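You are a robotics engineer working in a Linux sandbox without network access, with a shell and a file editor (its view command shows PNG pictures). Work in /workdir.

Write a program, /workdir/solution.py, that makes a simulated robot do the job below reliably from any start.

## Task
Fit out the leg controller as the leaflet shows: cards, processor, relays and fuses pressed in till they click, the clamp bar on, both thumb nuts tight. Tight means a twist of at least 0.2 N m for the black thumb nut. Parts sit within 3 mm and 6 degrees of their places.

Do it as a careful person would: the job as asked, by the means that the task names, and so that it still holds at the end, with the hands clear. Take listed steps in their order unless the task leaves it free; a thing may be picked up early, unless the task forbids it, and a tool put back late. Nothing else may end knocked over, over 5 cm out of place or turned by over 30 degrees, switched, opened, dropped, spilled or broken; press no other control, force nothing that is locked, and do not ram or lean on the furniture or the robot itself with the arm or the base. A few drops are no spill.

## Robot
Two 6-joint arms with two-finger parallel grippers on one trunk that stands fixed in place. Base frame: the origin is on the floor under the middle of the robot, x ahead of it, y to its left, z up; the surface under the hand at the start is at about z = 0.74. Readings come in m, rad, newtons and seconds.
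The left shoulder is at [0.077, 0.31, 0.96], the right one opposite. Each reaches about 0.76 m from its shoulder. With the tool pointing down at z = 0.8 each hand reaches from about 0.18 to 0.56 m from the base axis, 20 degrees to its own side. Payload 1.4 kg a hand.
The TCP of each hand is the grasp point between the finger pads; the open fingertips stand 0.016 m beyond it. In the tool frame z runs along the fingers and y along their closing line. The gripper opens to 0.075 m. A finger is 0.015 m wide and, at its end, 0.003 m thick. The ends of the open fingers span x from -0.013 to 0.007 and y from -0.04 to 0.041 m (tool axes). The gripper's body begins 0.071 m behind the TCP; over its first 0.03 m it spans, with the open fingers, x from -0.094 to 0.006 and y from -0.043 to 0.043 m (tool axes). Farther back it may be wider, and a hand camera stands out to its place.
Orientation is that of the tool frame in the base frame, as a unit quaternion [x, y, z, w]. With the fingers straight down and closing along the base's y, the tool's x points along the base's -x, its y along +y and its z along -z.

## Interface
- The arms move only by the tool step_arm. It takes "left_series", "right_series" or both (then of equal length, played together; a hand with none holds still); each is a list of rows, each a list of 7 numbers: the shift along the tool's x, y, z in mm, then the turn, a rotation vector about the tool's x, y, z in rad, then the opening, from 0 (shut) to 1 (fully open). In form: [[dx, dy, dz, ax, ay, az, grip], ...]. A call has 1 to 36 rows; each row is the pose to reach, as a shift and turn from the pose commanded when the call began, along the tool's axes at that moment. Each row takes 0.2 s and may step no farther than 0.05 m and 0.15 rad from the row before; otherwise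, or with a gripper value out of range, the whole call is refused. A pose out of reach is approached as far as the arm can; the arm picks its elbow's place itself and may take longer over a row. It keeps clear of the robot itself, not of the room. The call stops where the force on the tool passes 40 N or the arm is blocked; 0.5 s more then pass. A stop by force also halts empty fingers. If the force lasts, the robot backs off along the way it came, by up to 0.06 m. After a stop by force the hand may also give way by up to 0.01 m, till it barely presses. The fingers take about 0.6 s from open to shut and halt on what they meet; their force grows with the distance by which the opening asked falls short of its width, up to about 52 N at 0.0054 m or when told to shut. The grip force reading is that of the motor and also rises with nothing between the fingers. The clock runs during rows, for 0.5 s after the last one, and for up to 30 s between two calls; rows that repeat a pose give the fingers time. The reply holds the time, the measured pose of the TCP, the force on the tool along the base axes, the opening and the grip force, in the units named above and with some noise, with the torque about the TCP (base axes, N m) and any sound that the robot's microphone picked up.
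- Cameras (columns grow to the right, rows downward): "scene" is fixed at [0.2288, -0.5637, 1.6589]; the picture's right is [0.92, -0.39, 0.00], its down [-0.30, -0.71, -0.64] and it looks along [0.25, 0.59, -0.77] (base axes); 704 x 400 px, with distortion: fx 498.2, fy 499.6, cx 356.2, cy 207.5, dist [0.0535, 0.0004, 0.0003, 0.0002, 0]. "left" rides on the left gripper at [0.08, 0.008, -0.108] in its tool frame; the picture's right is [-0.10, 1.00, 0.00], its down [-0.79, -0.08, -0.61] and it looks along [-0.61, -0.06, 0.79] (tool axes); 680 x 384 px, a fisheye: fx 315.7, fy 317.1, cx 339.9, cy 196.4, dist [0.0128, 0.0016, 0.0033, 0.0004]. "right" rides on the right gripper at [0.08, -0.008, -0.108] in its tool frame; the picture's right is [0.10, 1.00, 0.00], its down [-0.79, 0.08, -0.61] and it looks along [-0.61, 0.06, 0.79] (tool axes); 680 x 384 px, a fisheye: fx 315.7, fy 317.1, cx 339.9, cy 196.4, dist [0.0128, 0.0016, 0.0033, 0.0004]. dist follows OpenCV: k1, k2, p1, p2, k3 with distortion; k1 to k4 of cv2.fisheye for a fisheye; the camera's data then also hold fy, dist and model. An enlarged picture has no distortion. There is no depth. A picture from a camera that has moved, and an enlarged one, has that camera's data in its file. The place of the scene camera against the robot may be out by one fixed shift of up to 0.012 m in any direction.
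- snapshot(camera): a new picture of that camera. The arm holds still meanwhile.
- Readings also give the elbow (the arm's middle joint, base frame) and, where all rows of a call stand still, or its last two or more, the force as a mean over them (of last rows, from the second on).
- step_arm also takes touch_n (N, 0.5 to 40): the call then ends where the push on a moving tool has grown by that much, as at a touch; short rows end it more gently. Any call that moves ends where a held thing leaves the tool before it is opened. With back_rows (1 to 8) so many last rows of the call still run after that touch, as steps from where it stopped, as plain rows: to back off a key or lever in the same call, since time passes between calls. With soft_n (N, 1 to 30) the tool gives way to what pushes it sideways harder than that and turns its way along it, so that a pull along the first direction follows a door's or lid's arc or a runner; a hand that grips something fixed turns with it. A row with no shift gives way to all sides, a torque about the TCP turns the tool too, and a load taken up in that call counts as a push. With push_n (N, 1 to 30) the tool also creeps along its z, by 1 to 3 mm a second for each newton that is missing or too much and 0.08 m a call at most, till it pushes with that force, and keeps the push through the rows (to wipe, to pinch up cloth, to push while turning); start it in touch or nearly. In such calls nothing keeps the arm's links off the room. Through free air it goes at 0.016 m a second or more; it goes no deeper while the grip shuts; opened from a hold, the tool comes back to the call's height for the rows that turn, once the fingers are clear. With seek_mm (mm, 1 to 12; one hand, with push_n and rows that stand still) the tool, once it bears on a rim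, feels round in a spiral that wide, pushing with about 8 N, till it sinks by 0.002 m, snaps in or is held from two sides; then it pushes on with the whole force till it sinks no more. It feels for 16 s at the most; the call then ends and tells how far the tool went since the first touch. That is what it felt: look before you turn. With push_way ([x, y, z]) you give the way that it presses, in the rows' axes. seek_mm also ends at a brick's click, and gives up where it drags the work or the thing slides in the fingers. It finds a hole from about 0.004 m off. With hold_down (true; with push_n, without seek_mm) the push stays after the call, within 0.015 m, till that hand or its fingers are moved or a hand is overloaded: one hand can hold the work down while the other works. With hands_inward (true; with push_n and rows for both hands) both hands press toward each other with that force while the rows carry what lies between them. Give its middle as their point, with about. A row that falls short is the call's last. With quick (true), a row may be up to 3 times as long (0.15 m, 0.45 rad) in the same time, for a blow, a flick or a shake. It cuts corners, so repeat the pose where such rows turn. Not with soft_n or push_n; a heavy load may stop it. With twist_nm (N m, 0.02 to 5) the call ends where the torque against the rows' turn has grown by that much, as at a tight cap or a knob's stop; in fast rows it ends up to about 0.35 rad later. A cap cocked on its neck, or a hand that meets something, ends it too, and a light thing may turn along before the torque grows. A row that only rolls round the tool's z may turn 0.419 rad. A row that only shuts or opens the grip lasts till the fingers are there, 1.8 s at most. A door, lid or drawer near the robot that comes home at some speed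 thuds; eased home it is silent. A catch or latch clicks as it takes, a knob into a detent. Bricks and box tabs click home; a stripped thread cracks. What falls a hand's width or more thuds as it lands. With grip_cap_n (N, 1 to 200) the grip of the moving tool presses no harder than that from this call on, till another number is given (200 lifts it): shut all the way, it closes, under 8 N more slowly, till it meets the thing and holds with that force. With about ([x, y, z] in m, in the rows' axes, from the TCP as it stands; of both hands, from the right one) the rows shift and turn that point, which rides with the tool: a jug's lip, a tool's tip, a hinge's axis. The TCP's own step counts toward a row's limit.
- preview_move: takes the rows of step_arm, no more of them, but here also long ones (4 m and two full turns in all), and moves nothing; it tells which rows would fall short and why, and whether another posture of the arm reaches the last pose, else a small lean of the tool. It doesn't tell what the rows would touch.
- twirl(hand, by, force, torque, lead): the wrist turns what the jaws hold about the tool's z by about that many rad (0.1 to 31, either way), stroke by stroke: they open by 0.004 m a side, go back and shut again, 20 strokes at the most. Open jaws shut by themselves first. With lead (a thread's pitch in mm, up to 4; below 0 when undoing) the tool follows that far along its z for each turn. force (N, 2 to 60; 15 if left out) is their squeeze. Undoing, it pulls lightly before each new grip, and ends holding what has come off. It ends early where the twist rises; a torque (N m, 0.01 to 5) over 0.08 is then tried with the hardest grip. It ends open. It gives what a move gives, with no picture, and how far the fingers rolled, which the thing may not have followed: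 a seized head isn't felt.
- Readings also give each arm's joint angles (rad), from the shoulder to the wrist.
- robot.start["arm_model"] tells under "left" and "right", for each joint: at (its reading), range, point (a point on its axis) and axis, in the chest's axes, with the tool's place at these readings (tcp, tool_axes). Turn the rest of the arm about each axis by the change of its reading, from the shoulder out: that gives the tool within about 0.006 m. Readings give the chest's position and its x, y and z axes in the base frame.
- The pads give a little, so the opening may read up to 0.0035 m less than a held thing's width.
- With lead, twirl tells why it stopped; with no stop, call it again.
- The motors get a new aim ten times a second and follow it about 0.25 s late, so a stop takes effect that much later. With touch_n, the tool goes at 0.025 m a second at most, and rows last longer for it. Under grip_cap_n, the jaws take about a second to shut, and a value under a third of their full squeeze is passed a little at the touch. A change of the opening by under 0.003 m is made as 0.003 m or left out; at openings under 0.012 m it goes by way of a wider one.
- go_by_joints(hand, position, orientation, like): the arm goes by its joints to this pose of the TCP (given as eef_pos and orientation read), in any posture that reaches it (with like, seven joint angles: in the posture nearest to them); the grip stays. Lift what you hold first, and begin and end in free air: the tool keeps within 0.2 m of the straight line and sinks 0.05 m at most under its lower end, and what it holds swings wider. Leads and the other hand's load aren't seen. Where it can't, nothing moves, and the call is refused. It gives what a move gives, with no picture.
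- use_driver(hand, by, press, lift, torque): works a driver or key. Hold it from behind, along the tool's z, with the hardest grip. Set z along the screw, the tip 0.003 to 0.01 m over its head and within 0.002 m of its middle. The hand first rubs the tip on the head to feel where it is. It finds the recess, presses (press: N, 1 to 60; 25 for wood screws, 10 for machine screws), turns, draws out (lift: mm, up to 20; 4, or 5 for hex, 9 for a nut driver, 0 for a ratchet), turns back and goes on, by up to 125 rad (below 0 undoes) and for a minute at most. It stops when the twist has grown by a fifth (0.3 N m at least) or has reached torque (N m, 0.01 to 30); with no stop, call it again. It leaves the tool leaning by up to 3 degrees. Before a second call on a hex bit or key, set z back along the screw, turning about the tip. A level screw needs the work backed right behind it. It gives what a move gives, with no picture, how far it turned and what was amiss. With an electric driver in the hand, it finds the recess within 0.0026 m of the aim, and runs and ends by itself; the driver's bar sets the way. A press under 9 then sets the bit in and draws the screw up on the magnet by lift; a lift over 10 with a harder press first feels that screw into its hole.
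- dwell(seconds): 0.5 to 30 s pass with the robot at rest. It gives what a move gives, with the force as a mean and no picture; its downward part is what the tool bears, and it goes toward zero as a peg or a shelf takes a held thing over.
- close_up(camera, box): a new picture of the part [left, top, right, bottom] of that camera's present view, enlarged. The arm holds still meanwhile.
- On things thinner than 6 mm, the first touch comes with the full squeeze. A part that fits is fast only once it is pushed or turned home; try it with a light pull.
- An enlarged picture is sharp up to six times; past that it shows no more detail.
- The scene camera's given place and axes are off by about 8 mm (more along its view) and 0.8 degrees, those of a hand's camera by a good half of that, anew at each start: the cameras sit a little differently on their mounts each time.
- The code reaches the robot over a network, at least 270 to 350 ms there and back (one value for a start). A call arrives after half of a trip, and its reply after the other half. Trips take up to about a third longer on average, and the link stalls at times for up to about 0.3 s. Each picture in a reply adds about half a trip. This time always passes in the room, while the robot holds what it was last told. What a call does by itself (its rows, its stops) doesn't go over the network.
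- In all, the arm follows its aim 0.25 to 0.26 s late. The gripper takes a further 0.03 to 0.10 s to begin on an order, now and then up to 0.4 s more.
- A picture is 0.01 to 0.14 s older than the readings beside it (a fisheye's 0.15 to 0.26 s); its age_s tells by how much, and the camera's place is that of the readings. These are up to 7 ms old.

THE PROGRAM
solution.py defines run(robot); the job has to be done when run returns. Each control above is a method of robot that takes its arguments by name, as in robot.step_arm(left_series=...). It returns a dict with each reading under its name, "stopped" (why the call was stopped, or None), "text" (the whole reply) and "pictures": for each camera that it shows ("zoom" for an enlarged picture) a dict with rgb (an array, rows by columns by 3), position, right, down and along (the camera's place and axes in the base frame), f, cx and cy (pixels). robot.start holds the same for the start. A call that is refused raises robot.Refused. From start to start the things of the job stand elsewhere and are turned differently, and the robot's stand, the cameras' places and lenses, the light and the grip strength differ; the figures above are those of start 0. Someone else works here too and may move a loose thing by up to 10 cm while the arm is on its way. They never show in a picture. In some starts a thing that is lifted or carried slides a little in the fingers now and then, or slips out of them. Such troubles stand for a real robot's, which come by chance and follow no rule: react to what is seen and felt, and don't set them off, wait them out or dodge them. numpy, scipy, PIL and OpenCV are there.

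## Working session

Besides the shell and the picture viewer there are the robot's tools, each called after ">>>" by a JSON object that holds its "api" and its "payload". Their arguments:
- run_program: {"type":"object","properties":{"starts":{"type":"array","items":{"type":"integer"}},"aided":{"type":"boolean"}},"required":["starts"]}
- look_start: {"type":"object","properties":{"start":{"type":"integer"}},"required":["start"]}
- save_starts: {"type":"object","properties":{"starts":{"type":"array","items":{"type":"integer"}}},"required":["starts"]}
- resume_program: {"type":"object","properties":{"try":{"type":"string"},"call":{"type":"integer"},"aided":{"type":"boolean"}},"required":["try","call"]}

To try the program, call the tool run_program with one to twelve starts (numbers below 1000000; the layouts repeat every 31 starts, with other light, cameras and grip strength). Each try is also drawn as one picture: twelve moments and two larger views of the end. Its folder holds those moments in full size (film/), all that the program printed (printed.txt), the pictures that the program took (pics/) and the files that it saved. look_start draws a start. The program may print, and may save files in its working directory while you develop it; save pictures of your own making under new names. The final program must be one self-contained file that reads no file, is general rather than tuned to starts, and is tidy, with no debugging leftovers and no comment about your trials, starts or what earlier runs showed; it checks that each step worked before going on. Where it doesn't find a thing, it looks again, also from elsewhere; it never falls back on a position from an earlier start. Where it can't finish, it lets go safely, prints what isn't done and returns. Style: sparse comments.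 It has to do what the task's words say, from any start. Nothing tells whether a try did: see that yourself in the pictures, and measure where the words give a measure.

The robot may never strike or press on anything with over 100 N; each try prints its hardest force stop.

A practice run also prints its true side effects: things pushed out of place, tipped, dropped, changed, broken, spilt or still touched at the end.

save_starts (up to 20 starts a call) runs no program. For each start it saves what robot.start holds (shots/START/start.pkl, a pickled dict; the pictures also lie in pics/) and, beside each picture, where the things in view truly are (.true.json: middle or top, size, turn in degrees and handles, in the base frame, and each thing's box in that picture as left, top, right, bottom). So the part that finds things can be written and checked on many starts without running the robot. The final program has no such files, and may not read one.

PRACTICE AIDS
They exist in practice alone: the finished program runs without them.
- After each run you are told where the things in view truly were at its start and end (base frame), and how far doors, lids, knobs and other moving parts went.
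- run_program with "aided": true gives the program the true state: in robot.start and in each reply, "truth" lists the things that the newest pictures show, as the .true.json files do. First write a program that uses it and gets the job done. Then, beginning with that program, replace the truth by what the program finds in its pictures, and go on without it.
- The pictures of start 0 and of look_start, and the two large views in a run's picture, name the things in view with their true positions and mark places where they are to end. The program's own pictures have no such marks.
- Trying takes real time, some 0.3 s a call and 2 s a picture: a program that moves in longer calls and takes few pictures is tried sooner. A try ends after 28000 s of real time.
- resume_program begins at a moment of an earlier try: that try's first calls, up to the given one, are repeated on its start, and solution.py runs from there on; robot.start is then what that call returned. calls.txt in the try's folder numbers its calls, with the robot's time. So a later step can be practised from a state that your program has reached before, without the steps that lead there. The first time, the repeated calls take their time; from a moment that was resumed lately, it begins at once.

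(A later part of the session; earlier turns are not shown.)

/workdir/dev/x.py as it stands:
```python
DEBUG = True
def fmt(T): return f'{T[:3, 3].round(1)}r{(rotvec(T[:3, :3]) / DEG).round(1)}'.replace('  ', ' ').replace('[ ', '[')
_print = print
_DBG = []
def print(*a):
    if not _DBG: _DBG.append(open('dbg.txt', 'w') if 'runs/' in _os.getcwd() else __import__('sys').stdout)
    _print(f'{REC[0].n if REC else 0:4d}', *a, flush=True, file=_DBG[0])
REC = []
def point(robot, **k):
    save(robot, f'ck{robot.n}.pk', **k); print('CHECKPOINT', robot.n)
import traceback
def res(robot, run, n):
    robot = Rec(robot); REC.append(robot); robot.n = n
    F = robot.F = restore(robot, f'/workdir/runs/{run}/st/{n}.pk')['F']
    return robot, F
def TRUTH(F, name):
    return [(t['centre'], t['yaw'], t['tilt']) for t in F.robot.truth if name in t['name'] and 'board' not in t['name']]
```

```bash
cd /workdir && ls && wc -l src/* && cat build.py && cat dev/full.py
```

```text
build.py
dev
mont.py
old
pics
runs
shots
sol.py
solution.py
src
start0
tmp
   163 src/10_geom.py
   141 src/20_model.py
   133 src/25_things.py
    70 src/27_kinds.py
   289 src/30_vision.py
   144 src/35_search.py
   356 src/40_arm.py
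   158 src/45_space.py
   285 src/50_world.py
   334 src/55_grasps.py
   167 src/60_moves.py
   238 src/65_hands.py
   359 src/70_job.py
     8 src/80_run.py
  2845 total
import sys,glob
def build(main=None,out='solution.py',only=None):
    s=''
    for f in sorted(glob.glob('/workdir/src/*.py')):
        s+=open(f).read().rstrip('\n')+'\n\n\n'
    s=s.rstrip('\n')+'\n'
    open('/workdir/sol.py','w').write(s)
    if main:
        s+='\n\n'+open('/workdir/dev/rec.py').read()+'\n\n'+open('/workdir/dev/x.py').read()+'\n\n'+open(main).read()
    if out: open('/workdir/'+out,'w').write(s)
if __name__=='__main__':
    a=sys.argv[1] if len(sys.argv)>1 else 'lib'
    if a=='lib': build(None,None)
    elif a=='final': build()
    else: build(a)
def run(robot):
    robot = Rec(robot); REC.append(robot); t0 = _time.time()
    fitter = robot.F = Fitter(robot)
    left = [kind for kind in KINDS for _ in kind.seats]
    if fitter.persist(fitter.ready) and fitter.persist(fitter.survey):
        while left and fitter.persist(fitter.fit, left[0]):
            print('time', left.pop(0).name, round(_time.time() - t0), round(_time.process_time()))
    fitter.persist(fitter.clear_away)
    print('END', [k.name for k in left])
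```

```bash
cd /workdir && cat src/65_hands.py
```

```text
# ---------------------------------------------------------------- taking, handing on and letting go

WITHDRAWAL = (1, 3, 6, 10, 15, 21, 28, 36, 45, 55)


class Handler(Scout):
    def surroundings(self, part, arm):
        """What may hide or border on a part, as this arm's camera sees it."""
        other = self.other(arm)
        hands = [(gripper_model(round(other.gap * 2) / 2), other.pose)] * (norm(other.pose[:3, 3] - part.centre) < 250)
        return self.world.things([part], part.centre, 90 + part.model.radius) + hands

    def sight(self, part, T, view, error):
        """The part's pose in a view, if it is near T; T itself where too little of it shows."""
        model, others = part.model, self.surroundings(part, view.arm)
        turn, faint = 0.7 if part.arm else [0.25, 0.25, 1.5], None
        for starts, reach in (([T], error), (around(T, view, 7), 8), (around(T, view, 14), 9)):
            fit = best_fit(model, starts, [view], others, reach, held=stiffness(turn, [reach / 2, reach / 2, reach / 3]))
            share, area = overlap(model, fit.T, part.kind.colours[0], view, others)
            DEBUG and print('    sight', round(fit.quality, 2), round(fit.seen), round(share, 2), round(area), (fit.centre - apply(T, model.centre)).round(1), round(part.kind.turn(fit.T, T) / DEG, 1))
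            score, found = fit.quality * (0.5 + 0.5 * share) * (fit.seen > 10), between(T, fit.T, min(fit.seen / 30, 1))
            if score > 0.3:
                return found
            if area < 60 and fit.seen < 60:
                return T
            if faint is None and score > 0.19 and norm(fit.centre - apply(T, model.centre)) < 7:
                faint = found
        if not part.arm:
            self.lose(part, 'is not where it was')
        if faint is None:
            raise Trouble(f'the {part.kind.name} does not show as expected')
        return faint

    def close_in(self, arm, part, T, grasp, way, error):
        """Bring the open fingers round a part that is near the pose T, by sight; gives its pose."""
        kind, radius = part.kind, 75 + part.model.radius
        T = self.sight(part, T, self.look(arm, (T @ grasp.T)[:3, 3], radius), error)
        arm.glide(shifted(T @ grasp.T, 22 * way), 13, 5, within=2.5, tries=1)
        T = self.sight(part, T, self.look(arm, (T @ grasp.T)[:3, 3], radius), 2.5)
        goal = T @ grasp.T
        arm.glide(goal, 8, 3, within=1.2)
        miss = arm.pose[:3, 3] - goal[:3, 3]
        DEBUG and print('    miss', (miss @ goal[:3, :3]).round(1))
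        if norm(miss) > 4.5:
            raise Trouble(f'the fingers did not get round the {kind.name}')
        return T

    def shut_on(self, arm, part, T, grasp):
        """Shut the fingers on a part at the pose T, which they set square and in their middle."""
        arm.grip(0)
        DEBUG and print('    shut', round(arm.gap, 1), grasp.width)
        if arm.gap < 0.4 * grasp.width:
            raise Trouble(f'the fingers missed the {part.kind.name}')
        held, planned = inv(arm.pose) @ T, inv(grasp.T)
        held = turned(held, np.cross(held[:3, :3] @ grasp.T[:3, 1], EY), np.zeros(3))
        held[1, 3] = planned[1, 3]
        part.arm, part.held, part.width, arm.part = arm, held, grasp.width, part

    def track(self, part, view, fresh=False):
        """Follow a part that may have slid between the fingers; gives how well it then fits the view."""
        model, tool, others = part.model, part.arm.pose, self.surroundings(part, part.arm)
        x, y, z = tool[:3, :3].T
        error = 2.5 if fresh else 1.5
        along = np.outer(y, y)
        across = np.eye(3) - along
        ray = unit(across @ (part.centre - view.T[:3, 3]))
        turning = (0.15 * DEG) ** 2 * across + (3 * error * DEG) ** 2 * along
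        sliding = error ** 2 * (across - 0.8 * np.outer(ray, ray)) + 0.4 ** 2 * along
        held = np.linalg.inv(np.block([[turning, 0 * along], [0 * along, sliding]]))

        def fitted(T, reach, held):
            fit = fit_pose(model, T, [view], others, reach, held)
            return self.world.score(part.kind, fit, others), fit

        unmoved, first = fitted(part.pose, 1.2, stiffness(0.3, 0.3))
        score, fit = fitted(part.pose, 2.5, held)
        if score < 0.35:
            starts = [shifted(turned(part.pose, y * a * DEG, tool[:3, 3] + 8 * z), d)
                      for a in (0, -18, 18) for d in (0, -7 * x, 7 * x, -7 * z, 7 * z)]
            moved = max((fitted(start, 5, held) for start in starts), key=lambda found: found[0])
            if moved[0] > max(1.3 * score + 0.06, 0.3):
                score, fit = moved
        better = score > max(unmoved + (0 if fresh else 0.06 + 3 / (first.seen + 1)), 0.15)
        DEBUG and print('    hold', round(unmoved, 2), round(score, 2), round(fit.seen), fmt(inv(part.pose) @ fit.T) if better else '', round(part.arm.gap, 1))
        if better:
            part.held = part.kind.squared(inv(tool) @ fit.T)
        return max(score, unmoved)

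    def check_hold(self, part, fresh=False):
        """See, in free air, whether and how the part sits in the fingers."""
        arm, kind = part.arm, part.kind
        if arm.empty:
            self.lose(part, 'has left the fingers')
        view = self.look(arm, arm.pose[:3, 3], 50 + part.model.radius)
        score = self.track(part, view, fresh)
        as_thick = part.width - 3.6 < arm.gap < part.width + 1
        if kind is not BARS and (score < 0.3 or not as_thick):
            found = self.world.recognise(kind, part.centre, [view], self.surroundings(part, arm), [part.pose])
            held = inv(arm.pose) @ found.T
            if found.score > max(1.3 * score + 0.08, 0.42 if as_thick else 0.25) and \
                    (kind.round or np.abs(held[1, :3]).max() > 0.98):
                DEBUG and print('    rehold', round(found.score, 2), fmt(inv(part.pose) @ found.T))
                part.held, score = kind.squared(held), found.score
        if not as_thick:
            part.width = arm.gap + 1
            if score < 0.25:
                raise Awkward(f'the {kind.name} sits askew in the fingers')

    def let_go(self, arm, width, distance=40):
        """Open the fingers a little and draw them away."""
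        arm.relax()
        self.release(arm)
        arm.grip(width + 2 * RELEASE)
        start = arm.pose
        self.withdraw(arm, way_up(start), distance)

    def withdraw(self, arm, way, distance):
        """Draw the hand straight away, as far as the arm can without coming to its full stretch."""
        steps = np.array([d for d in WITHDRAWAL if d < distance] + [distance])
        q, margin = arm.joints(slid(arm.pose, steps[:, None] * way))
        q = q[(margin > -0.03) & ((q[:, 2] > min(0.55, arm.q[2])) | (steps < 25))]
        arm.play([fk(arm.hand, joints)[0] for joints in q] or [arm.aim])

    def part_hands(self):
        """Draw two hands apart that are close together, by a way that the robot's own guard lets pass."""
        if self.apart(self.arms[0], self.arms[0].pose[None])[0] > 25:
            return
        heights, options = self.heights(), []
        for arm, hand, k in itertools.product(self.arms, self.arms, range(12)):
            way = hand.pose[:3, :3] @ rot(EY * k * math.pi / 6) @ EZ
            poses = slid(arm.pose, np.array(WITHDRAWAL)[:, None] * way)
            gaps = np.minimum(self.apart(arm, poses), heights.above(self.cloud(arm, poses)).min(1))
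            if arm.joints(poses)[1].min() > -0.03 and gaps[-1] > gaps[0] + 5:
                options.append((min(gaps.min(), 3) + 0.03 * min(gaps[-1], 40), arm, poses))
        for _, arm, poses in sorted(options, key=lambda option: -option[0]):
            aims = [arm.command(T) for T in poses]
            if arm.allows(aims):
                DEBUG and print('    parted', arm.hand, round(_, 1), fmt(inv(arm.pose) @ poses[-1]))
                return arm.play(aims + aims[-1:])

    def pick(self, part, arm, grasp):
        goal = part.T @ grasp.T
        way = way_up(goal)
        stand_off = pick_costs(arm, self.heights(part), goal[None], np.array([grasp.width]))[1][0]
        part.tried.append(goal)
        self.park(self.other(arm))
        arm.opening = min(grasp.width + 2 * stand_off, FULL_GAP)
        self.go(arm, shifted(goal, 45 * way))
        part.T = self.close_in(arm, part, part.T, grasp, way, 4)
        self.shut_on(arm, part, part.T, grasp)
        self.withdraw(arm, EZ, 45)
        arm.play([arm.aim] * 2)
        self.check_hold(part, fresh=True)

    def drag(self, part):
        """Slide a part, with the fingertips on its top, to a handier place; gives whether that could be tried."""
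        heights, top = self.heights(part), apply(part.T, part.kind.body)
        top -= Heights([(part.model, part.T)]).above(top) * EZ
        for shift in free_shifts(self.arms, heights, part)[:20]:
            arm, T = fingertip_pose(self.arms, heights, top, shift)
            if arm:
                break
        else:
            return False
        DEBUG and print('    drag', arm.hand, top.round(), shift.round(), fmt(T))
        self.park(self.other(arm))
        arm.opening = 0.0
        self.go(arm, shifted(T, 35 * EZ))
        for height, stride in ((12, 9), (2, 5)):
            before = part.centre
            part.T = self.sight(part, part.T, self.look(arm, top, 100), 4)
            T, top = shifted(T, part.centre - before), top + part.centre - before
            arm.glide(shifted(T, height * EZ), stride, 3, within=2)
        ahead = gone = np.zeros(3)
        while norm(shift - gone) > 5 and norm(ahead - gone) < 40 and norm(ahead) < norm(shift) + 40:
            arm.push(shifted(T, ahead), 5, top + ahead)
            gone = (arm.pose[:3, 3] - T[:3, 3]) * [1, 1, 0]
            ahead = ahead + unit(shift - gone) * min(norm(shift - gone), 15)
            DEBUG and print('      gone', gone.round(1), arm.force)
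        arm.relax()
        self.withdraw(arm, EZ, 35)
        part.T, part.tried = shifted(part.T, gone), []
        return True

    def hand_over(self, part, grasp, T):
        giver, taker = part.arm, self.other(part.arm)
        self.park(taker)
        self.go(giver, T @ inv(part.held))
        before, width = part.held, part.width
        self.check_hold(part)
        if norm(apply(inv(before) @ part.held, part.model.centre) - part.model.centre) > 1.5:
            return
        goal = part.pose @ grasp.T
        taker.opening = min(grasp.width + 2 * RELEASE, FULL_GAP)
        self.go(taker, backed(goal, 55))
        try:
            T = self.close_in(taker, part, part.pose, grasp, -goal[:3, 2], 6)
            self.shut_on(taker, part, T, grasp)
        except Trouble:
            self.failed[part.kind].append((taker.hand, grasp.T))
            taker.grip(grasp.width + 2 * RELEASE)
            self.withdraw(taker, -taker.pose[:3, 2], 55)
            raise
        giver.part = None
        giver.grip(width + 2 * RELEASE)
        self.withdraw(giver, -giver.pose[:3, 2], 55)
        self.park(giver)
        taker.play([taker.aim])
        self.check_hold(part, fresh=True)

    def set_down(self, part):
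        """Lay a held part on a clear spot of the table, on a side that it stays on if that can be."""
        arm, kind, heights = part.arm, part.kind, self.heights()
        wire = kind.model.wire(4.0)
        spots = np.array(list(itertools.product(range(360, 620, 20), range(-440, 441, 20), [TABLE + 1])), float)
        lying, shaky = [], []
        for way in kind.tumbled(np.eye(4)) + [pose(DOWN) @ part.held]:
            pts = apply(way, wire)
            foot = pts[pts[:, 2] < pts[:, 2].min() + 1.2]
            T = shifted(way, -apply(way, kind.body) * [1, 1, 0] - pts[:, 2].min() * EZ)
            lying += [pose(rot(EZ * k * math.pi / 6)) @ T for k in range(12)]
            shaky += [np.ptp(foot[:, :2], axis=0).min() < 0.25 * np.ptp(pts[:, 2])] * 12
        for room, lift in itertools.product((60, 30, 10), (0, 5, 10)):
            ring = np.array([(r * math.cos(a), r * math.sin(a), 0) for a in np.arange(24) * math.pi / 12
                             for r in np.linspace(0, kind.model.radius + room, 8)])
            clear = spots[heights.above(spots[:, None] + ring, 8).min(1) > 0]
            clear = clear[np.argsort(np.linalg.norm(clear - [440, SIDE[arm.hand] * 120, TABLE], axis=1))[:60:3]]
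            if len(clear):
                poses = np.array([shifted(T, spot + lift * EZ) for spot in clear for T in lying]) @ inv(part.held)
                cost = pick_costs(arm, heights, poses, np.full(len(poses), part.width))[0] + 4 * np.tile(shaky, len(clear))
                if np.isfinite(cost.min()):
                    goal = poses[cost.argmin()]
                    self.park(self.other(arm))
                    self.go(arm, shifted(goal, 45 * EZ))
                    arm.glide(shifted(goal, -EZ), 12, 4, within=1.5)
                    self.let_go(arm, part.width)
                    return
        raise Trouble(f'there is no place to lay the {kind.name}')
```

```bash
cd /workdir && cat src/70_job.py src/80_run.py
```

```text
# ---------------------------------------------------------------- the job

class Fitter(Handler):
    def free_seats(self, kind):
        taken = [p.seat[:3, 3] for p in self.world.parts if p.seat is not None]
        return [seat for seat in kind.seats if all(norm(seat[:3, 3] - t) > 1 for t in taken)]

    def route(self, part, seats):
        return Route(self.arms, self.heights(part), part.kind, [self.world.chassis @ seat for seat in seats],
                     self.failed[part.kind])

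    def choose(self, kind):
        """The loose part of that kind that is to be fitted next, looked at closely."""
        world = self.world
        for _ in range(2):
            if not world.loose(kind):
                self.survey()
        if not world.loose(kind):
            raise Trouble(f'no {kind.name} was found')
        part = min(world.loose(kind), key=lambda p: (not world.over_chassis(p.centre), len(p.tried), -p.centre[2]))
        self.inspect(part)
        return part

    def fetch(self, part, seats):
        for drags_left in (2, 1, 0):
            heights = self.heights(part)
            part.T = heights.settled(part.model, part.T)
            cost, arm, grasp = self.route(part, seats).start(part, heights, part.tried)
            DEBUG and print('  plan', part.kind.name, round(cost, 1), arm and (arm.hand, fmt(grasp.T), float(grasp.width), fmt(part.T @ grasp.T)))
            if (arm and len(part.tried) < 3) or not (drags_left and self.drag(part)):
                break
            self.inspect(part)
        if arm is None:
            part.tried.append(np.eye(4))
            raise Trouble(f'the {part.kind.name} cannot be gripped')
        self.pick(part, arm, grasp)

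    def bring(self, part, seats):
        """Hand the part on till it is held so that it can go onto a seat; gives that seat."""
        kind = part.kind
        route = self.route(part, seats)
        for _ in range(8):
            T = inv(part.held)
            lever = norm((T[:3, 3] + 8 * T[:3, 2])[:2] * (1 - T[:2, 1] ** 2))
            hold = Grasps(T[None], *np.array([[part.width], [0], [lever], [0]]))
            direct = np.minimum(route.seat_costs(part.arm, hold), route.seat_costs(part.arm, hold, 3) + 2)[:, :, 0]
            direct += route.shunning(part.arm, hold)
            cost, _, grasp, place = route.handover(part.arm, hold, direct.min())
            DEBUG and print('  bring', part.arm.hand, round(direct.min(), 1), round(cost, 1), grasp is not None and (fmt(grasp.T), fmt(place)))
            if grasp is not None:
                self.hand_over(part, grasp, place)
            elif np.isfinite(cost):
                i, k = np.unravel_index(direct.argmin(), direct.shape)
                part.held = part.held @ inv(kind.symmetries[k])
                return seats[i]
            else:
                break
        raise Awkward(f'the {kind.name} is held awkwardly')

    def tool_at(self, part, seat, offset):
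        return self.world.chassis @ seat @ pose(None, offset) @ inv(part.held)

    def to_seat(self, part, seat):
        """The part's pose in its seat's frame."""
        return part.kind.nearest(inv(self.world.chassis @ seat) @ part.pose, np.eye(4))

    def stands_in(self, part, seat):
        T = self.to_seat(part, seat)
        return norm(T[:2, 3]) < 3.5 and -4 < T[2, 3] < part.kind.travel - 1.5 and angle(T[:3, :3], np.eye(3)) < 10 * DEG

    def watch(self, part, seat, track=True):
        """Look how the held part stands to its seat; gives its offset."""
        if part.arm.empty:
            self.lose(part, 'has left the fingers')
        view = self.look(part.arm, apply(self.world.chassis @ seat, [0, 0, 10]), 80 + part.model.radius)
        if track:
            self.track(part, view)
        DEBUG and print('    offset', fmt(self.to_seat(part, seat)))
        return self.to_seat(part, seat)[:3, 3]

    def hover(self, part, seat):
        self.park(self.other(part.arm))
        self.go(part.arm, self.tool_at(part, seat, [0, 0, part.kind.travel + 25]))
        self.watch(part, seat)

    def land(self, part, seat, aside):
        """Lower the part into its seat's mouth, or lightly onto the rim."""
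        arm, top = part.arm, part.kind.travel
        arm.glide(self.tool_at(part, seat, [*aside, top + 10]), 9, 4, within=2.5, tries=1)
        self.watch(part, seat)
        arm.glide(self.tool_at(part, seat, [*aside, top + 2]), 4.5, 2, within=1.2)
        arm.glide(self.tool_at(part, seat, [*aside, top - 2]), 2.2, 2, tries=0)
        self.world.estimate.touch()
        DEBUG and print('    landed', fmt(self.to_seat(part, seat)), aside)

    def bear(self, part, seat, offset, force):
        part.arm.push(self.tool_at(part, seat, offset), force, (self.world.chassis @ seat)[:3, 3])

    def lift_off(self, part, seat):
        """Raise the part from its seat; False if the seat holds on to it."""
        part.arm.relax()
        x, y, _ = self.to_seat(part, seat)[:3, 3]
        return part.arm.glide(self.tool_at(part, seat, [x, y, part.kind.travel + 14]), 6, 3, tries=0)

    def enter(self, part, seat, aside, drifts):
        """Bear on the part, and feel round if need be; gives whether it has sunk into its slots.

        If it stays on the rim, how far it has drifted from where it seemed to land is added to `drifts`.
        """
        arm, kind, heights, landed = part.arm, part.kind, [], self.to_seat(part, seat)[:2, 3]
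        for feeling in (False, True):
            self.bear(part, seat, [*aside, kind.travel - 2], 8)
            if feeling:
                arm.feel(10, 3 if kind is PROCESSORS else 4)
            else:
                arm.relax()
            *off, height = self.watch(part, seat, track=False)
            if 'snap' in arm.heard or (norm(off) < 5 and -4 < height < kind.mouth):
                return True
            if norm(off) > 6:
                return False
            heights.append(height)
            drifts.append(off - landed)
        self.rests_at(part, min(heights) - kind.travel + 0.3)
        return False

    def rests_at(self, part, excess):
        """A part on the rim that seems too high is farther from the camera than it looked."""
        way = unit((part.arm.pose @ part.arm.mount)[:3, 3] - part.centre)
        shift = np.clip(excess * way[2] / (way[2] ** 2 + 0.15), -3, 3)
        DEBUG and print('    rests', round(excess, 1), round(shift, 1))
        part.held = inv(part.arm.pose) @ shifted(part.pose, -shift * way)

    def press(self, arm, T, at):
        """Push harder and harder till a click is heard; gives whether it was."""
        for force in (13, 16, 19, 22, 25):
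            if 'snap' in arm.heard or not arm.thrust(T, force, at):
                break
            DEBUG and print('    press', force, fmt(inv(T) @ arm.pose))
        arm.relax()
        return 'snap' in arm.heard

    def plug_in(self, part, seat):
        """Set the part into its slots and press it; gives whether it has clicked."""
        arm, aside, drifts = part.arm, np.zeros(2), [np.zeros(2)]
        arm.heard = ''
        for attempt in range(5):
            self.land(part, seat, aside)
            if self.enter(part, seat, aside, drifts):
                if self.press(arm, self.tool_at(part, seat, [0, 0, 1]), (self.world.chassis @ seat)[:3, 3]):
                    return True
                if self.watch(part, seat)[2] < part.kind.mouth - 0.7 and self.stands_in(part, seat):
                    return False
            if not self.lift_off(part, seat):
                return False
            aside = self.random.uniform(-1, 1, 2) * [1.0, 1.8] * min(attempt / 3, 1)
            aside -= np.clip(np.mean(drifts, 0), -2, 2)
        self.failed[part.kind].append((arm.hand, inv(part.held)))
        raise Trouble(f'the {part.kind.name} does not find its slots')

    def push_home(self, part, seat):
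        """Press a part that stands in its slots with the shut fingertips; gives whether it has clicked."""
        rise = max(self.to_seat(part, seat)[2, 3], 0)
        crown = apply(self.world.chassis @ seat, part.kind.crown)
        arm, T = fingertip_pose(self.arms, self.heights(part), crown)
        if arm is None:
            raise Trouble(f'the {part.kind.name} cannot be pressed from above')
        self.park(self.other(arm))
        arm.opening, arm.heard = 0.0, ''
        self.go(arm, shifted(T, (rise + 30) * EZ))
        for height, stride in ((12, 9), (2, 5)):
            self.look(arm, crown, 100)
            arm.glide(shifted(T, (rise + height) * EZ), stride, 3, within=2)
        self.world.estimate.touch()
        arm.push(shifted(T, rise * EZ), 8, crown)
        clicked = self.press(arm, shifted(T, EZ), crown)
        self.withdraw(arm, EZ, 35)
        return clicked

    def lay_bar(self, part, seat):
        """Put the bar down over both studs."""
        arm = part.arm
        for aside in (0, 0, 2.5, -2.5, 5, -5):
            self.land(part, seat, [aside, 0])
            arm.feel(8, 3)
            height = self.watch(part, seat)[2]
            if 3 < height < part.kind.travel - 4:
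                self.bear(part, seat, [0, 0, 0], 6)
                height = self.watch(part, seat)[2]
                arm.relax()
            ends = apply(self.to_seat(part, seat), [(x, 0, 0) for x, _ in POSTS])
            if height < 3.5 and ends[:, 2].max() < 9:
                return
            self.withdraw(arm, EZ, part.kind.travel + 22 - min(ends[:, 2]))
        self.failed[BARS].append((arm.hand, inv(part.held)))
        raise Trouble('the clamp bar does not go over the studs')

    def start_nut(self, part, seat):
        """Slip a nut over the end of its stud."""
        arm, aside = part.arm, np.zeros(2)
        for _ in range(4):
            self.land(part, seat, aside)
            self.bear(part, seat, [*aside, part.kind.travel - 2], 5)
            arm.feel(8, 3)
            *off, height = self.watch(part, seat, track=False)
            if (norm(off) < 3.5 and 0 < height < part.kind.travel - 2.5) or not self.lift_off(part, seat):
                return
            aside = self.random.uniform(-1.2, 1.2, 2)
        self.failed[NUTS].append((arm.hand, inv(part.held)))
        raise Trouble('the thumb nut does not go onto its stud')

    def nut_height(self, part, seat, arm):
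        """Look how high a nut stands on its stud."""
        self.world.estimate.touch()
        view = self.look(arm, part.centre, 100)
        rise = self.to_seat(part, seat)[2, 3]
        part.T = self.sight(part, self.world.chassis @ seat @ pose(None, rise * EZ), view, 3)
        if not self.stands_in(part, seat):
            raise Trouble('the thumb nut is not on its stud')
        DEBUG and print('    nut', fmt(self.to_seat(part, seat)))
        return self.to_seat(part, seat)[2, 3]

    def wrench(self, arm, aims):
        """Turn step by step with the full grip, till the twist has come up to the mark twice; gives the twists."""
        arm.grip(0)
        twists = []
        for T in aims:
            if arm.send([T] * 3):
                break
            twists.append(arm.twist)
            if sum(twist > NUT_TWIST for twist in twists) == 2:
                break
        DEBUG and print('    twists', np.round(twists, 2).tolist())
        return np.array(twists)

    def tighten(self, part, seat):
        """Run a nut down with a grip that slips at the end, then pull it tight; gives whether it is."""
        arm, stroke = nut_strokes(self.arms, self.heights(part), self.world.chassis @ seat)
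        stroke, rise = inv(self.world.chassis @ seat) @ stroke, self.to_seat(part, seat)[2, 3]
        drop = PITCH * (len(stroke) - 1) * STROKE_STEP / (2 * math.pi)
        DEBUG and print('    tighten', arm.hand, len(stroke), fmt(stroke[0]))

        def poses(lift=0):
            return self.world.chassis @ seat @ pose(None, (max(rise - 1, 0) + lift) * EZ) @ stroke

        self.park(self.other(arm))
        arm.opening = NUT_WIDTH + 18
        self.go(arm, poses(40)[0])
        rise = first_rise = self.nut_height(part, seat, arm)
        arm.glide(poses(15)[0], 9, 4, within=2.5, tries=1)
        down = tight = slipped = False
        for k in range(int((first_rise + 4) / drop) + 4):
            if k % 3 == 0 or slipped:
                rise = self.nut_height(part, seat, arm)
            if not arm.glide(poses()[0], 8, 3, within=1.5):
                raise Trouble('the fingers did not get round the thumb nut')
            aims = [arm.command(T) for T in poses()]
            if down or k * drop > first_rise + 2:
                twists = self.wrench(arm, aims[1:] + aims[-1:] * 2)
                down = twists[-2:].sum() > 2 * FREE_TWIST
                tight = (twists > NUT_TWIST).sum() == 2 and twists[1:].min() > FREE_TWIST
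            else:
                arm.grip(0, cap=25)
                down = bool(arm.send(aims + aims[-1:] * 2)) or arm.twist > FREE_TWIST
                DEBUG and print('    stroke', k, round(rise, 1), round(arm.gap, 1), arm.twist, down)
            slipped = arm.gap < NUT_WIDTH - 4
            down |= slipped
            arm.relax()
            if slipped:
                self.withdraw(arm, EZ, 20)
            arm.grip(NUT_WIDTH + 18)
            if tight:
                break
            rise -= drop * (not down)
            turn = int(np.argmin([angle(T[:3, :3], arm.aim[:3, :3]) for T in aims]))
            back = [arm.command(T) for T in poses(20 * slipped)[turn::-1]]
            arm.play(back + back[-1:])
        self.withdraw(arm, EZ, 30)
        return tight and self.nut_height(part, seat, arm) < 2.8

    def finish(self, part, seats):
        """Bring home a part that has been left standing in one of the seats; gives whether it is home now."""
        kind = part.kind
        for seat in seats:
            DEBUG and norm(self.to_seat(part, seat)[:3, 3]) < 30 and print('  stands', fmt(self.to_seat(part, seat)))
            if self.stands_in(part, seat):
                if kind is BARS:
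                    home = np.abs(apply(self.to_seat(part, seat), [(x, 0, 0) for x, _ in POSTS])[:, 2]).max() < 4
                elif kind is NUTS:
                    home = self.tighten(part, seat)
                else:
                    home = self.push_home(part, seat)
                    if not home:
                        self.inspect(part)
                        home = norm(self.to_seat(part, seat)[:3, 3]) < 1.5
                part.seat = seat if home else None
        return part.seat is not None

    def fit(self, kind):
        """Put one part of that kind in its place."""
        seats = self.free_seats(kind)
        part = next((arm.part for arm in self.arms if arm.part), None) or self.choose(kind)
        if not part.arm:
            if self.finish(part, seats):
                return
            self.fetch(part, seats)
        seat = self.bring(part, seats)
        self.hover(part, seat)
        clicked = {BARS: self.lay_bar, NUTS: self.start_nut}.get(kind, self.plug_in)(part, seat)
        if clicked:
            part.seat = seat
        self.let_go(part.arm, part.width)
        if not clicked:
            self.inspect(part)
            if not self.finish(part, seats):
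                raise Trouble(f'the {kind.name} is not home')

    def regain(self, trouble, start_over):
        """Bring the hands into free air and find out how things stand."""
        for arm in self.arms:
            arm.relax()
            if not arm.part and arm.opening < arm.gap - 1:
                arm.grip(arm.gap + 2 * RELEASE)
        self.part_hands()
        for arm in self.arms:
            if self.heights().above(self.cloud(arm, arm.pose[None]), 14).min() < 12:
                self.withdraw(arm, EZ if arm.part else way_up(arm.pose), 40)
                arm.play([arm.aim] * 2)
        if isinstance(trouble, Lost):
            self.search_near(trouble.point, 110)
        for part in [arm.part for arm in self.arms if arm.part]:
            if start_over or isinstance(trouble, Awkward):
                self.failed[part.kind].append((part.arm.hand, inv(part.held)))
                self.set_down(part)
            else:
                self.check_hold(part)

    def clear_away(self):
        """Lay down whatever is still held, and draw both hands back."""
        for arm in self.arms:
            if arm.part:
                self.set_down(arm.part)
        for arm in self.arms:
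            self.park(arm)

    def persist(self, action, *args):
        """Do a step, and try again after whatever goes wrong; gives whether it is done."""
        for attempt in range(18):
            try:
                if self.trouble:
                    self.regain(self.trouble, attempt % 5 == 4)
                    self.trouble = None
                action(*args)
                return True
            except Exception as error:
                DEBUG and print('TROUBLE', type(error).__name__, error, '' if isinstance(error, Trouble) else traceback.format_exc()[-700:])
                self.trouble = error
        print('Giving up:', self.trouble)
        return False
def run(robot):
    fitter = Fitter(robot)
    left = [kind for kind in KINDS for _ in kind.seats]
    if fitter.persist(fitter.ready) and fitter.persist(fitter.survey):
        while left and fitter.persist(fitter.fit, left[0]):
            left.pop(0)
    fitter.persist(fitter.clear_away)
    print('Not done: ' + ', '.join(kind.name for kind in left) if left else 'The leg controller is fitted out.')
```

```bash
cd /workdir && cat src/40_arm.py
```

```text
# ---------------------------------------------------------------- the arms

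HANDS = ('left', 'right')
SIDE = {'left': 1, 'right': -1}
DOWN = np.diag([-1.0, 1.0, -1.0])
FULL_GAP = 75.0
BASE_PLAY = 0.15 * DEG
JOINT_STIFFNESS = np.array([80, 80, 80, 10, 10, 10]) * 1000.0    # N mm / rad


class Trouble(Exception):
    """A step did not work as meant."""


class Awkward(Trouble):
    """A part cannot be fitted as it is held."""


class Lost(Trouble):
    """A part is no longer at `point`."""

    def __init__(self, text, point=None):
        super().__init__(text)
        self.point = point


def camera_pose(picture):
    u, _, v = np.linalg.svd(np.column_stack([picture['right'], picture['down'], picture['along']]))
    return pose(u @ v, np.array(picture['position']) * 1000)


def tool_pose(reply, hand):
    return pose(Rotation.from_quat(reply[hand + '_orientation']).as_matrix(),
                np.array(reply[hand + '_eef_pos']) * 1000)


class Estimate:
    """A Kalman filter over both arms' errors and the places of the things that lie flat on the table.

    Per arm: joint offsets, a shift of the whole arm, a shift of the tool, and the joints' passing play.
    """
    OFFSET, SHIFT, TOOL, PLAY = slice(0, 6), slice(6, 9), slice(9, 12), slice(12, 18)
    PLAY_SD = np.array([0.1, 0.15, 0.25, 0.25, 0.15, 0.12]) * DEG
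    BEND_SD = np.r_[np.array([0.05, 0.1, 0.1, 0.2, 0.15, 0.1]) * DEG, 1.0, 1.0, 1.2]
    MARKS = (CHASSIS, CARD_BOARD, FUSE_BOARD)

    def __init__(self):
        arm = np.r_[np.array([1, 1.2, 1.2, 3, 2, 4]) * DEG, 10, 10, 5, 1, 0.5, 1, self.PLAY_SD]
        self.x = np.zeros(45)
        self.P = np.diag(np.r_[arm, arm, np.ones(9)] ** 2)
        self.found = {}
        self.touched = False

    @staticmethod
    def of_arm(hand):
        return 18 * HANDS.index(hand) + np.arange(18)

    def of_mark(self, model):
        return 36 + 3 * self.MARKS.index(model) + np.arange(3)

    def place(self, model):
        turn, x, y = self.x[self.of_mark(model)]
        return pose(rot(EZ * turn), [x, y, TABLE])

    def add(self, model, T):
        i = self.of_mark(model)
        self.x[i] = yaw_of(T), T[0, 3], T[1, 3]
        self.fix(model)
        self.P[i, i] = (10 * DEG) ** 2, 40 ** 2, 40 ** 2
        self.found[model] = True

    def loosen(self, model, shift, turn):
        i = self.of_mark(model)
        self.P[i, i] += np.array([turn * DEG, shift, shift]) ** 2

    def touch(self):
        """Work on the chassis may have shifted it."""
        self.touched = True
        self.loosen(CHASSIS, 0.5, 0.15)

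    def fix(self, model):
        i = self.of_mark(model)
        self.P[i], self.P[:, i] = 0, 0

    def moved(self, hand, change):
        """After a move the joints' play is partly new, and the arm bends a little otherwise."""
        i = self.of_arm(hand)[:self.SHIFT.stop]
        self.P[i, i] += self.BEND_SD ** 2 * min(np.abs(change).max(), 1.0)
        i = self.of_arm(hand)[self.PLAY]
        keep = np.exp(-(np.abs(change) + 0.002) / 0.03)
        self.x[i] *= keep
        self.P[i] *= keep[:, None]
        self.P[:, i] *= keep
        self.P[i, i] += self.PLAY_SD ** 2 * (1 - keep ** 2)

    def jacobian(self, model, hand, q, at):
        """How a mark seems to turn about `at` and to shift, for each error, as that hand's camera sees it."""
        T, points, axes = fk(hand, q)
        J = np.zeros((6, len(self.x)))
        arm, (turn, x, y) = self.of_arm(hand), self.of_mark(model)
        J[:, arm[self.OFFSET]] = J[:, arm[self.PLAY]] = -np.vstack([axes.T, np.cross(axes, at - points).T])
        J[3:, arm[self.SHIFT]], J[3:, arm[self.TOOL]] = -np.eye(3), -T[:3, :3]
        J[2, turn], J[3:, turn] = 1, np.cross(EZ, at - self.place(model)[:3, 3])
        J[3, x] = J[4, y] = 1
        return J

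    def update(self, J, error, noise):
        S = J @ self.P @ J.T + noise
        K = self.P @ J.T @ np.linalg.inv(S)
        self.x += K @ error
        self.P -= K @ S @ K.T
        self.P = (self.P + self.P.T) / 2


class Arm:
    def __init__(self, robot, hand, estimate):
        self.robot, self.hand, self.estimate = robot, hand, estimate
        self.reading = self.aim = tool_pose(robot.start, hand)
        self.q = ik(hand, self.reading)[0]
        self.slack = 0.0
        self.mount = self.given_mount = inv(self.reading) @ camera_pose(robot.start['pictures'][hand])
        self.take(robot.start)
        self.opening = FULL_GAP
        self.heard = ''
        self.gain = np.ones(3)
        self.settled = self.adrift = False
        self.part = None

    def take(self, reply):
        self.gap = reply[self.hand + '_finger_gap'] * 1000
        self.angles = reply[self.hand + '_joint angles']
        self.force = np.array(reply.get(self.hand + '_mean force', reply[self.hand + '_contact_force']))
        self.twist = reply[self.hand + '_wrist_torque'][2]
        self.note(tool_pose(reply, self.hand))

    def note(self, reading):
        q = ik(self.hand, reading)[0]
        self.slack = float(np.clip(self.slack - (q[0] - self.q[0]), -BASE_PLAY, BASE_PLAY))
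        self.reading, self.q = reading, q

    def joint_error(self):
        x = self.estimate.x[self.estimate.of_arm(self.hand)]
        return x[Estimate.OFFSET] + x[Estimate.PLAY] + [self.slack, 0, 0, 0, 0, 0]

    def pose_at(self, q):
        """Where the tool truly is at these joint readings."""
        x = self.estimate.x[self.estimate.of_arm(self.hand)]
        T = fk(self.hand, q + self.joint_error())[0]
        return shifted(T, x[Estimate.SHIFT] + T[:3, :3] @ x[Estimate.TOOL])

    @property
    def pose(self):
        return self.pose_at(self.q)

    def joints(self, poses):
        """The joint readings that put the tool truly at these poses, and their margins."""
        x = self.estimate.x[self.estimate.of_arm(self.hand)]
        R, p = poses[:, :3, :3], poses[:, :3, 3]
        q, margin = ik_many(self.hand, R, p - x[Estimate.SHIFT] - R @ x[Estimate.TOOL], self.joint_error())
        return q, margin

    def joints_at(self, T):
        q, margin = self.joints(T[None])
        return q[0], float(margin[0])

    def command(self, T):
        return fk(self.hand, self.joints_at(T)[0])[0]

    def rows(self, aims):
        back = inv(self.aim)
        grip = float(np.clip(self.opening / FULL_GAP, 0, 1))
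        return [[*map(float, np.r_[(back @ T)[:3, 3], rotvec((back @ T)[:3, :3])]), grip] for T in aims]

    def after(self, reply, aim):
        """Take in the reply to a move; gives why it was stopped, if it was."""
        before = self.q
        self.take(reply)
        self.heard += str(reply.get('heard') or '')
        stopped = reply['stopped'] or ('stopped short' if 'hand out of reach' in reply['text'] else None)
        self.aim = self.reading if stopped else aim
        if stopped:
            self.adrift = 'is now the measured one' not in stopped
        self.estimate.moved(self.hand, self.q - before)
        DEBUG and (stopped or reply.get('heard')) and print('      !', stopped, reply.get('heard'))
        return stopped

    def send(self, aims, **options):
        return self.after(self.robot.step_arm(**{self.hand + '_series': self.rows(aims)}, **options), aims[-1])

    def allows(self, aims):
        return 'fall short' not in self.robot.preview_move(**{self.hand + '_series': self.rows(aims)})['text']

    def play(self, aims, **options):
        """Run through commanded poses, in as many calls as it takes."""
        for i in range(0, len(aims), 36):
            stopped = self.send(aims[i:i + 36], **options)
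            if stopped:
                raise Trouble(f'the {self.hand} arm was {stopped}')

    def straight(self, goal, pace, start=None):
        start = self.aim if start is None else start
        n = int(max(norm(goal[:3, 3] - start[:3, 3]) / pace, angle(goal[:3, :3], start[:3, :3]) / min(0.12, pace / 60)))
        return [between(start, goal, (i + 1) / (n + 1)) for i in range(n + 1)]

    @property
    def empty(self):
        return self.gap < 2.5

    @property
    def lead(self):
        return self.aim[:3, 3] - self.reading[:3, 3]

    def glide(self, T, stride, pace, within=1.0, tries=2):
        """Go to the true pose T in strides, each of which makes up for sag and friction; False if held up."""
        start, last, free = self.pose, self.q, None
        n = int(norm(T[:3, 3] - start[:3, 3]) / stride) + 1
        for k in range(1, n + tries + 1):
            q = self.joints_at(between(start, T, min(k / n, 1)))[0]
            goal = fk(self.hand, ik(self.hand, self.aim)[0] + q - last + 0.75 * (last - self.q))[0]
            self.play(self.straight(goal, pace if k < n else pace / 2) + [goal])
            last, free = q, self.lead if free is None else free
            DEBUG > 1 and print('        glide', k, n, (self.pose[:3, 3] - between(start, T, min(k / n, 1))[:3, 3]).round(1), self.lead.round(1))
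            if norm(self.lead - free) > 10:
                return False
            if k >= n and norm(self.pose[:3, 3] - T[:3, 3]) < within:
                break
        return True

    def feel(self, force, width):
        """Bear down and feel round for a hole; the command, which creeps meanwhile, is then set anew."""
        self.send([self.aim] * 2, push_n=force, seek_mm=width, push_way=[float(c) for c in -self.aim[2, :3]])
        self.aim = self.reading
        self.anchor()

    def pressing(self, T, force, at):
        """The command with which the tool, held at T, pushes down on the point `at` with that force."""
        q, force = self.joints_at(T)[0], -force * EZ
        torques = jacobian(self.hand, q).T @ np.r_[force, np.cross(at - T[:3, 3], force)]
        return fk(self.hand, q + torques / JOINT_STIFFNESS)[0]

    def push(self, T, force, at):
        goal = self.pressing(T, force, at)
        self.play(self.straight(goal, 6) + [goal] * 2)

    def thrust(self, T, force, at):
        """Press down hard and ease off again in one call: the arm bends too far to be left so."""
        start, goal = self.aim, self.pressing(T, force, at)
        pace = max(9, norm(goal[:3, 3] - start[:3, 3]) / 16)
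        return not self.send(self.straight(goal, pace) + [goal] * 4 + self.straight(start, 25, goal))

    def relax(self):
        self.play(self.straight(self.reading, 8) + [self.reading])

    def anchor(self):
        """Give the present aim as an absolute pose, where the robot may have changed the command by itself."""
        position, orientation = self.aim[:3, 3] / 1000, Rotation.from_matrix(self.aim[:3, :3]).as_quat()
        try:
            reply = self.robot.go_by_joints(hand=self.hand, position=position.tolist(),
                                            orientation=orientation.tolist(), like=self.angles)
            self.adrift = False
            self.after(reply, self.aim)
        except self.robot.Refused:
            self.adrift = True
        DEBUG and print('      anchored', self.lead.round(1), round(angle(self.aim[:3, :3], self.reading[:3, :3]) / DEG, 1))

    def sweep(self, goals, hold=0):
        """Move joint by joint through the given joint readings, slowing down at the end."""
        if self.adrift:
            self.anchor()
        way = [ik(self.hand, self.aim)[0]]
        for goal in goals:
            way += list(np.linspace(way[-1], goal, int(np.abs(goal - way[-1]).max() / 0.008) + 2)[1:])
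        aims, last, pace = [fk(self.hand, way[-1])[0]], way[-1], 0.12
        for q in way[-2:0:-1]:
            T = fk(self.hand, q)[0]
            elbow = abs(q[2] - last[2]) / np.interp(q[2], [0.6, 1.1], [0.03, 0.15])
            if max(norm(T[:3, 3] - aims[-1][:3, 3]) / 34, angle(T[:3, :3], aims[-1][:3, :3]) / 0.115, elbow) > pace:
                aims.append(T)
                last, pace = q, min(1.0, pace * 1.8)
        self.play(aims[::-1] + aims[:1] * hold)
        if self.adrift or norm(self.lead) > 14:
            self.anchor()

    def grip(self, opening, cap=200):
        self.opening = min(opening, FULL_GAP)
        self.play([self.aim], grip_cap_n=cap)

    def screens(self):
        return [(gripper_model(round(self.gap * 2) / 2), inv(self.mount))]

    def look(self, point=None, radius=None):
        """An enlarged picture of what lies within `radius` of a point, or of all that the camera can give."""
        uv, half = np.array([340.0, 194.0]), 190
        if point is not None:
            v = apply(inv(self.pose @ self.mount), point)
            uv += 316 * math.atan2(math.hypot(v[0], v[1]), v[2]) * unit(v[:2])
            half = int(np.clip(316 * math.atan2(radius, norm(v)), 57, 190))
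        u, v = np.clip(uv, half, [680 - half, 384 - half])
        reply = self.robot.close_up(camera=self.hand, box=[int(c) for c in (u - half, v - half, u + half, v + half)])
        self.heard += str(reply.get('heard') or '')
        picture = reply['pictures']['zoom']
        self.given = camera_pose(picture)
        self.note(self.given @ inv(self.given_mount))
        view = View(picture, self.pose @ self.mount, self.gain, self.screens())
        view.arm, view.q = self, self.q
        if point is not None:
            view.distance = min(view.distance, norm(point - view.T[:3, 3]))
        return view

    def calibrate(self):
        """Find where the camera truly sits by looking at the open fingers."""
        self.opening = FULL_GAP
        self.play([self.aim] * 6)
        reading = self.reading
        view = self.look()
        self.given_mount = inv(reading) @ self.given
        self.note(reading)
        view.T, view.screens = self.mount, []
        fit = fit_pose(gripper_model(round(self.gap, 1)), np.eye(4), [view], error=14, held=stiffness(0.5, 6), count=500)
        if fit.quality > 0.5:
            self.mount = inv(fit.T) @ self.mount
        return fit.quality > 0.5

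    def correct(self, model, fit, view, pull=None):
        """Take a fit of a mark into the estimate; `pull` is the information that drew the fit to its known place."""
        known = self.estimate.place(model)
        centre = apply(known, model.centre)
        J = self.estimate.jacobian(model, self.hand, view.q + self.joint_error(), centre)
        noise = np.linalg.inv(fit.info + stiffness(30, 300))
        off = np.r_[rotvec(fit.T[:3, :3] @ known[:3, :3].T), fit.centre - centre]
        if pull is not None:
            off += noise @ pull @ off
        floor = stiffness(0.03, 0.05) if model is CHASSIS else stiffness(0.3, 0.4)
        self.estimate.update(J, off, noise + np.linalg.inv(floor))
        view.T = self.pose_at(view.q) @ self.mount

    def locate(self, model, view, others=()):
        """Correct the estimate, and the view's pose, by a mark as the view shows it."""
        known = self.estimate.place(model)
        centre = apply(known, model.centre)
        J = self.estimate.jacobian(model, self.hand, view.q + self.joint_error(), centre)
        doubt = J @ self.estimate.P @ J.T
        error = 3 * math.sqrt(np.trace(doubt[3:, 3:]) / 2 + np.trace(doubt[:3, :3]) * 50 ** 2)
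        held = np.linalg.inv(doubt * 4)
        fit = fit_pose(model, known, [view], others, np.clip(error, 2.5, 16), held=held, count=500)
        if model is CHASSIS and fit.quality < 0.45 and fit.seen > 100 and self.estimate.touched:
            starts = [shifted(known, [x, y, 0]) for x in (-14, -7, 0, 7, 14) for y in (-14, -7, 0, 7, 14)]
            pushed = best_fit(model, starts, [view], others, 6, held=stiffness([0.4, 0.4, 3], [6, 6, 1.5]), count=400)
            DEBUG and print('      pushed?', round(fit.quality, 2), round(pushed.quality, 2), (pushed.centre - centre).round(1))
            if pushed.quality > max(fit.quality + 0.1, 0.42) and pushed.seen > 100:
                self.estimate.loosen(model, 12, 3)
                self.correct(model, pushed, view)
                return pushed
        if fit.quality > (0.28 if model is CHASSIS else 0.4) and fit.seen > 50:
            self.correct(model, fit, view, held)
        return fit
```

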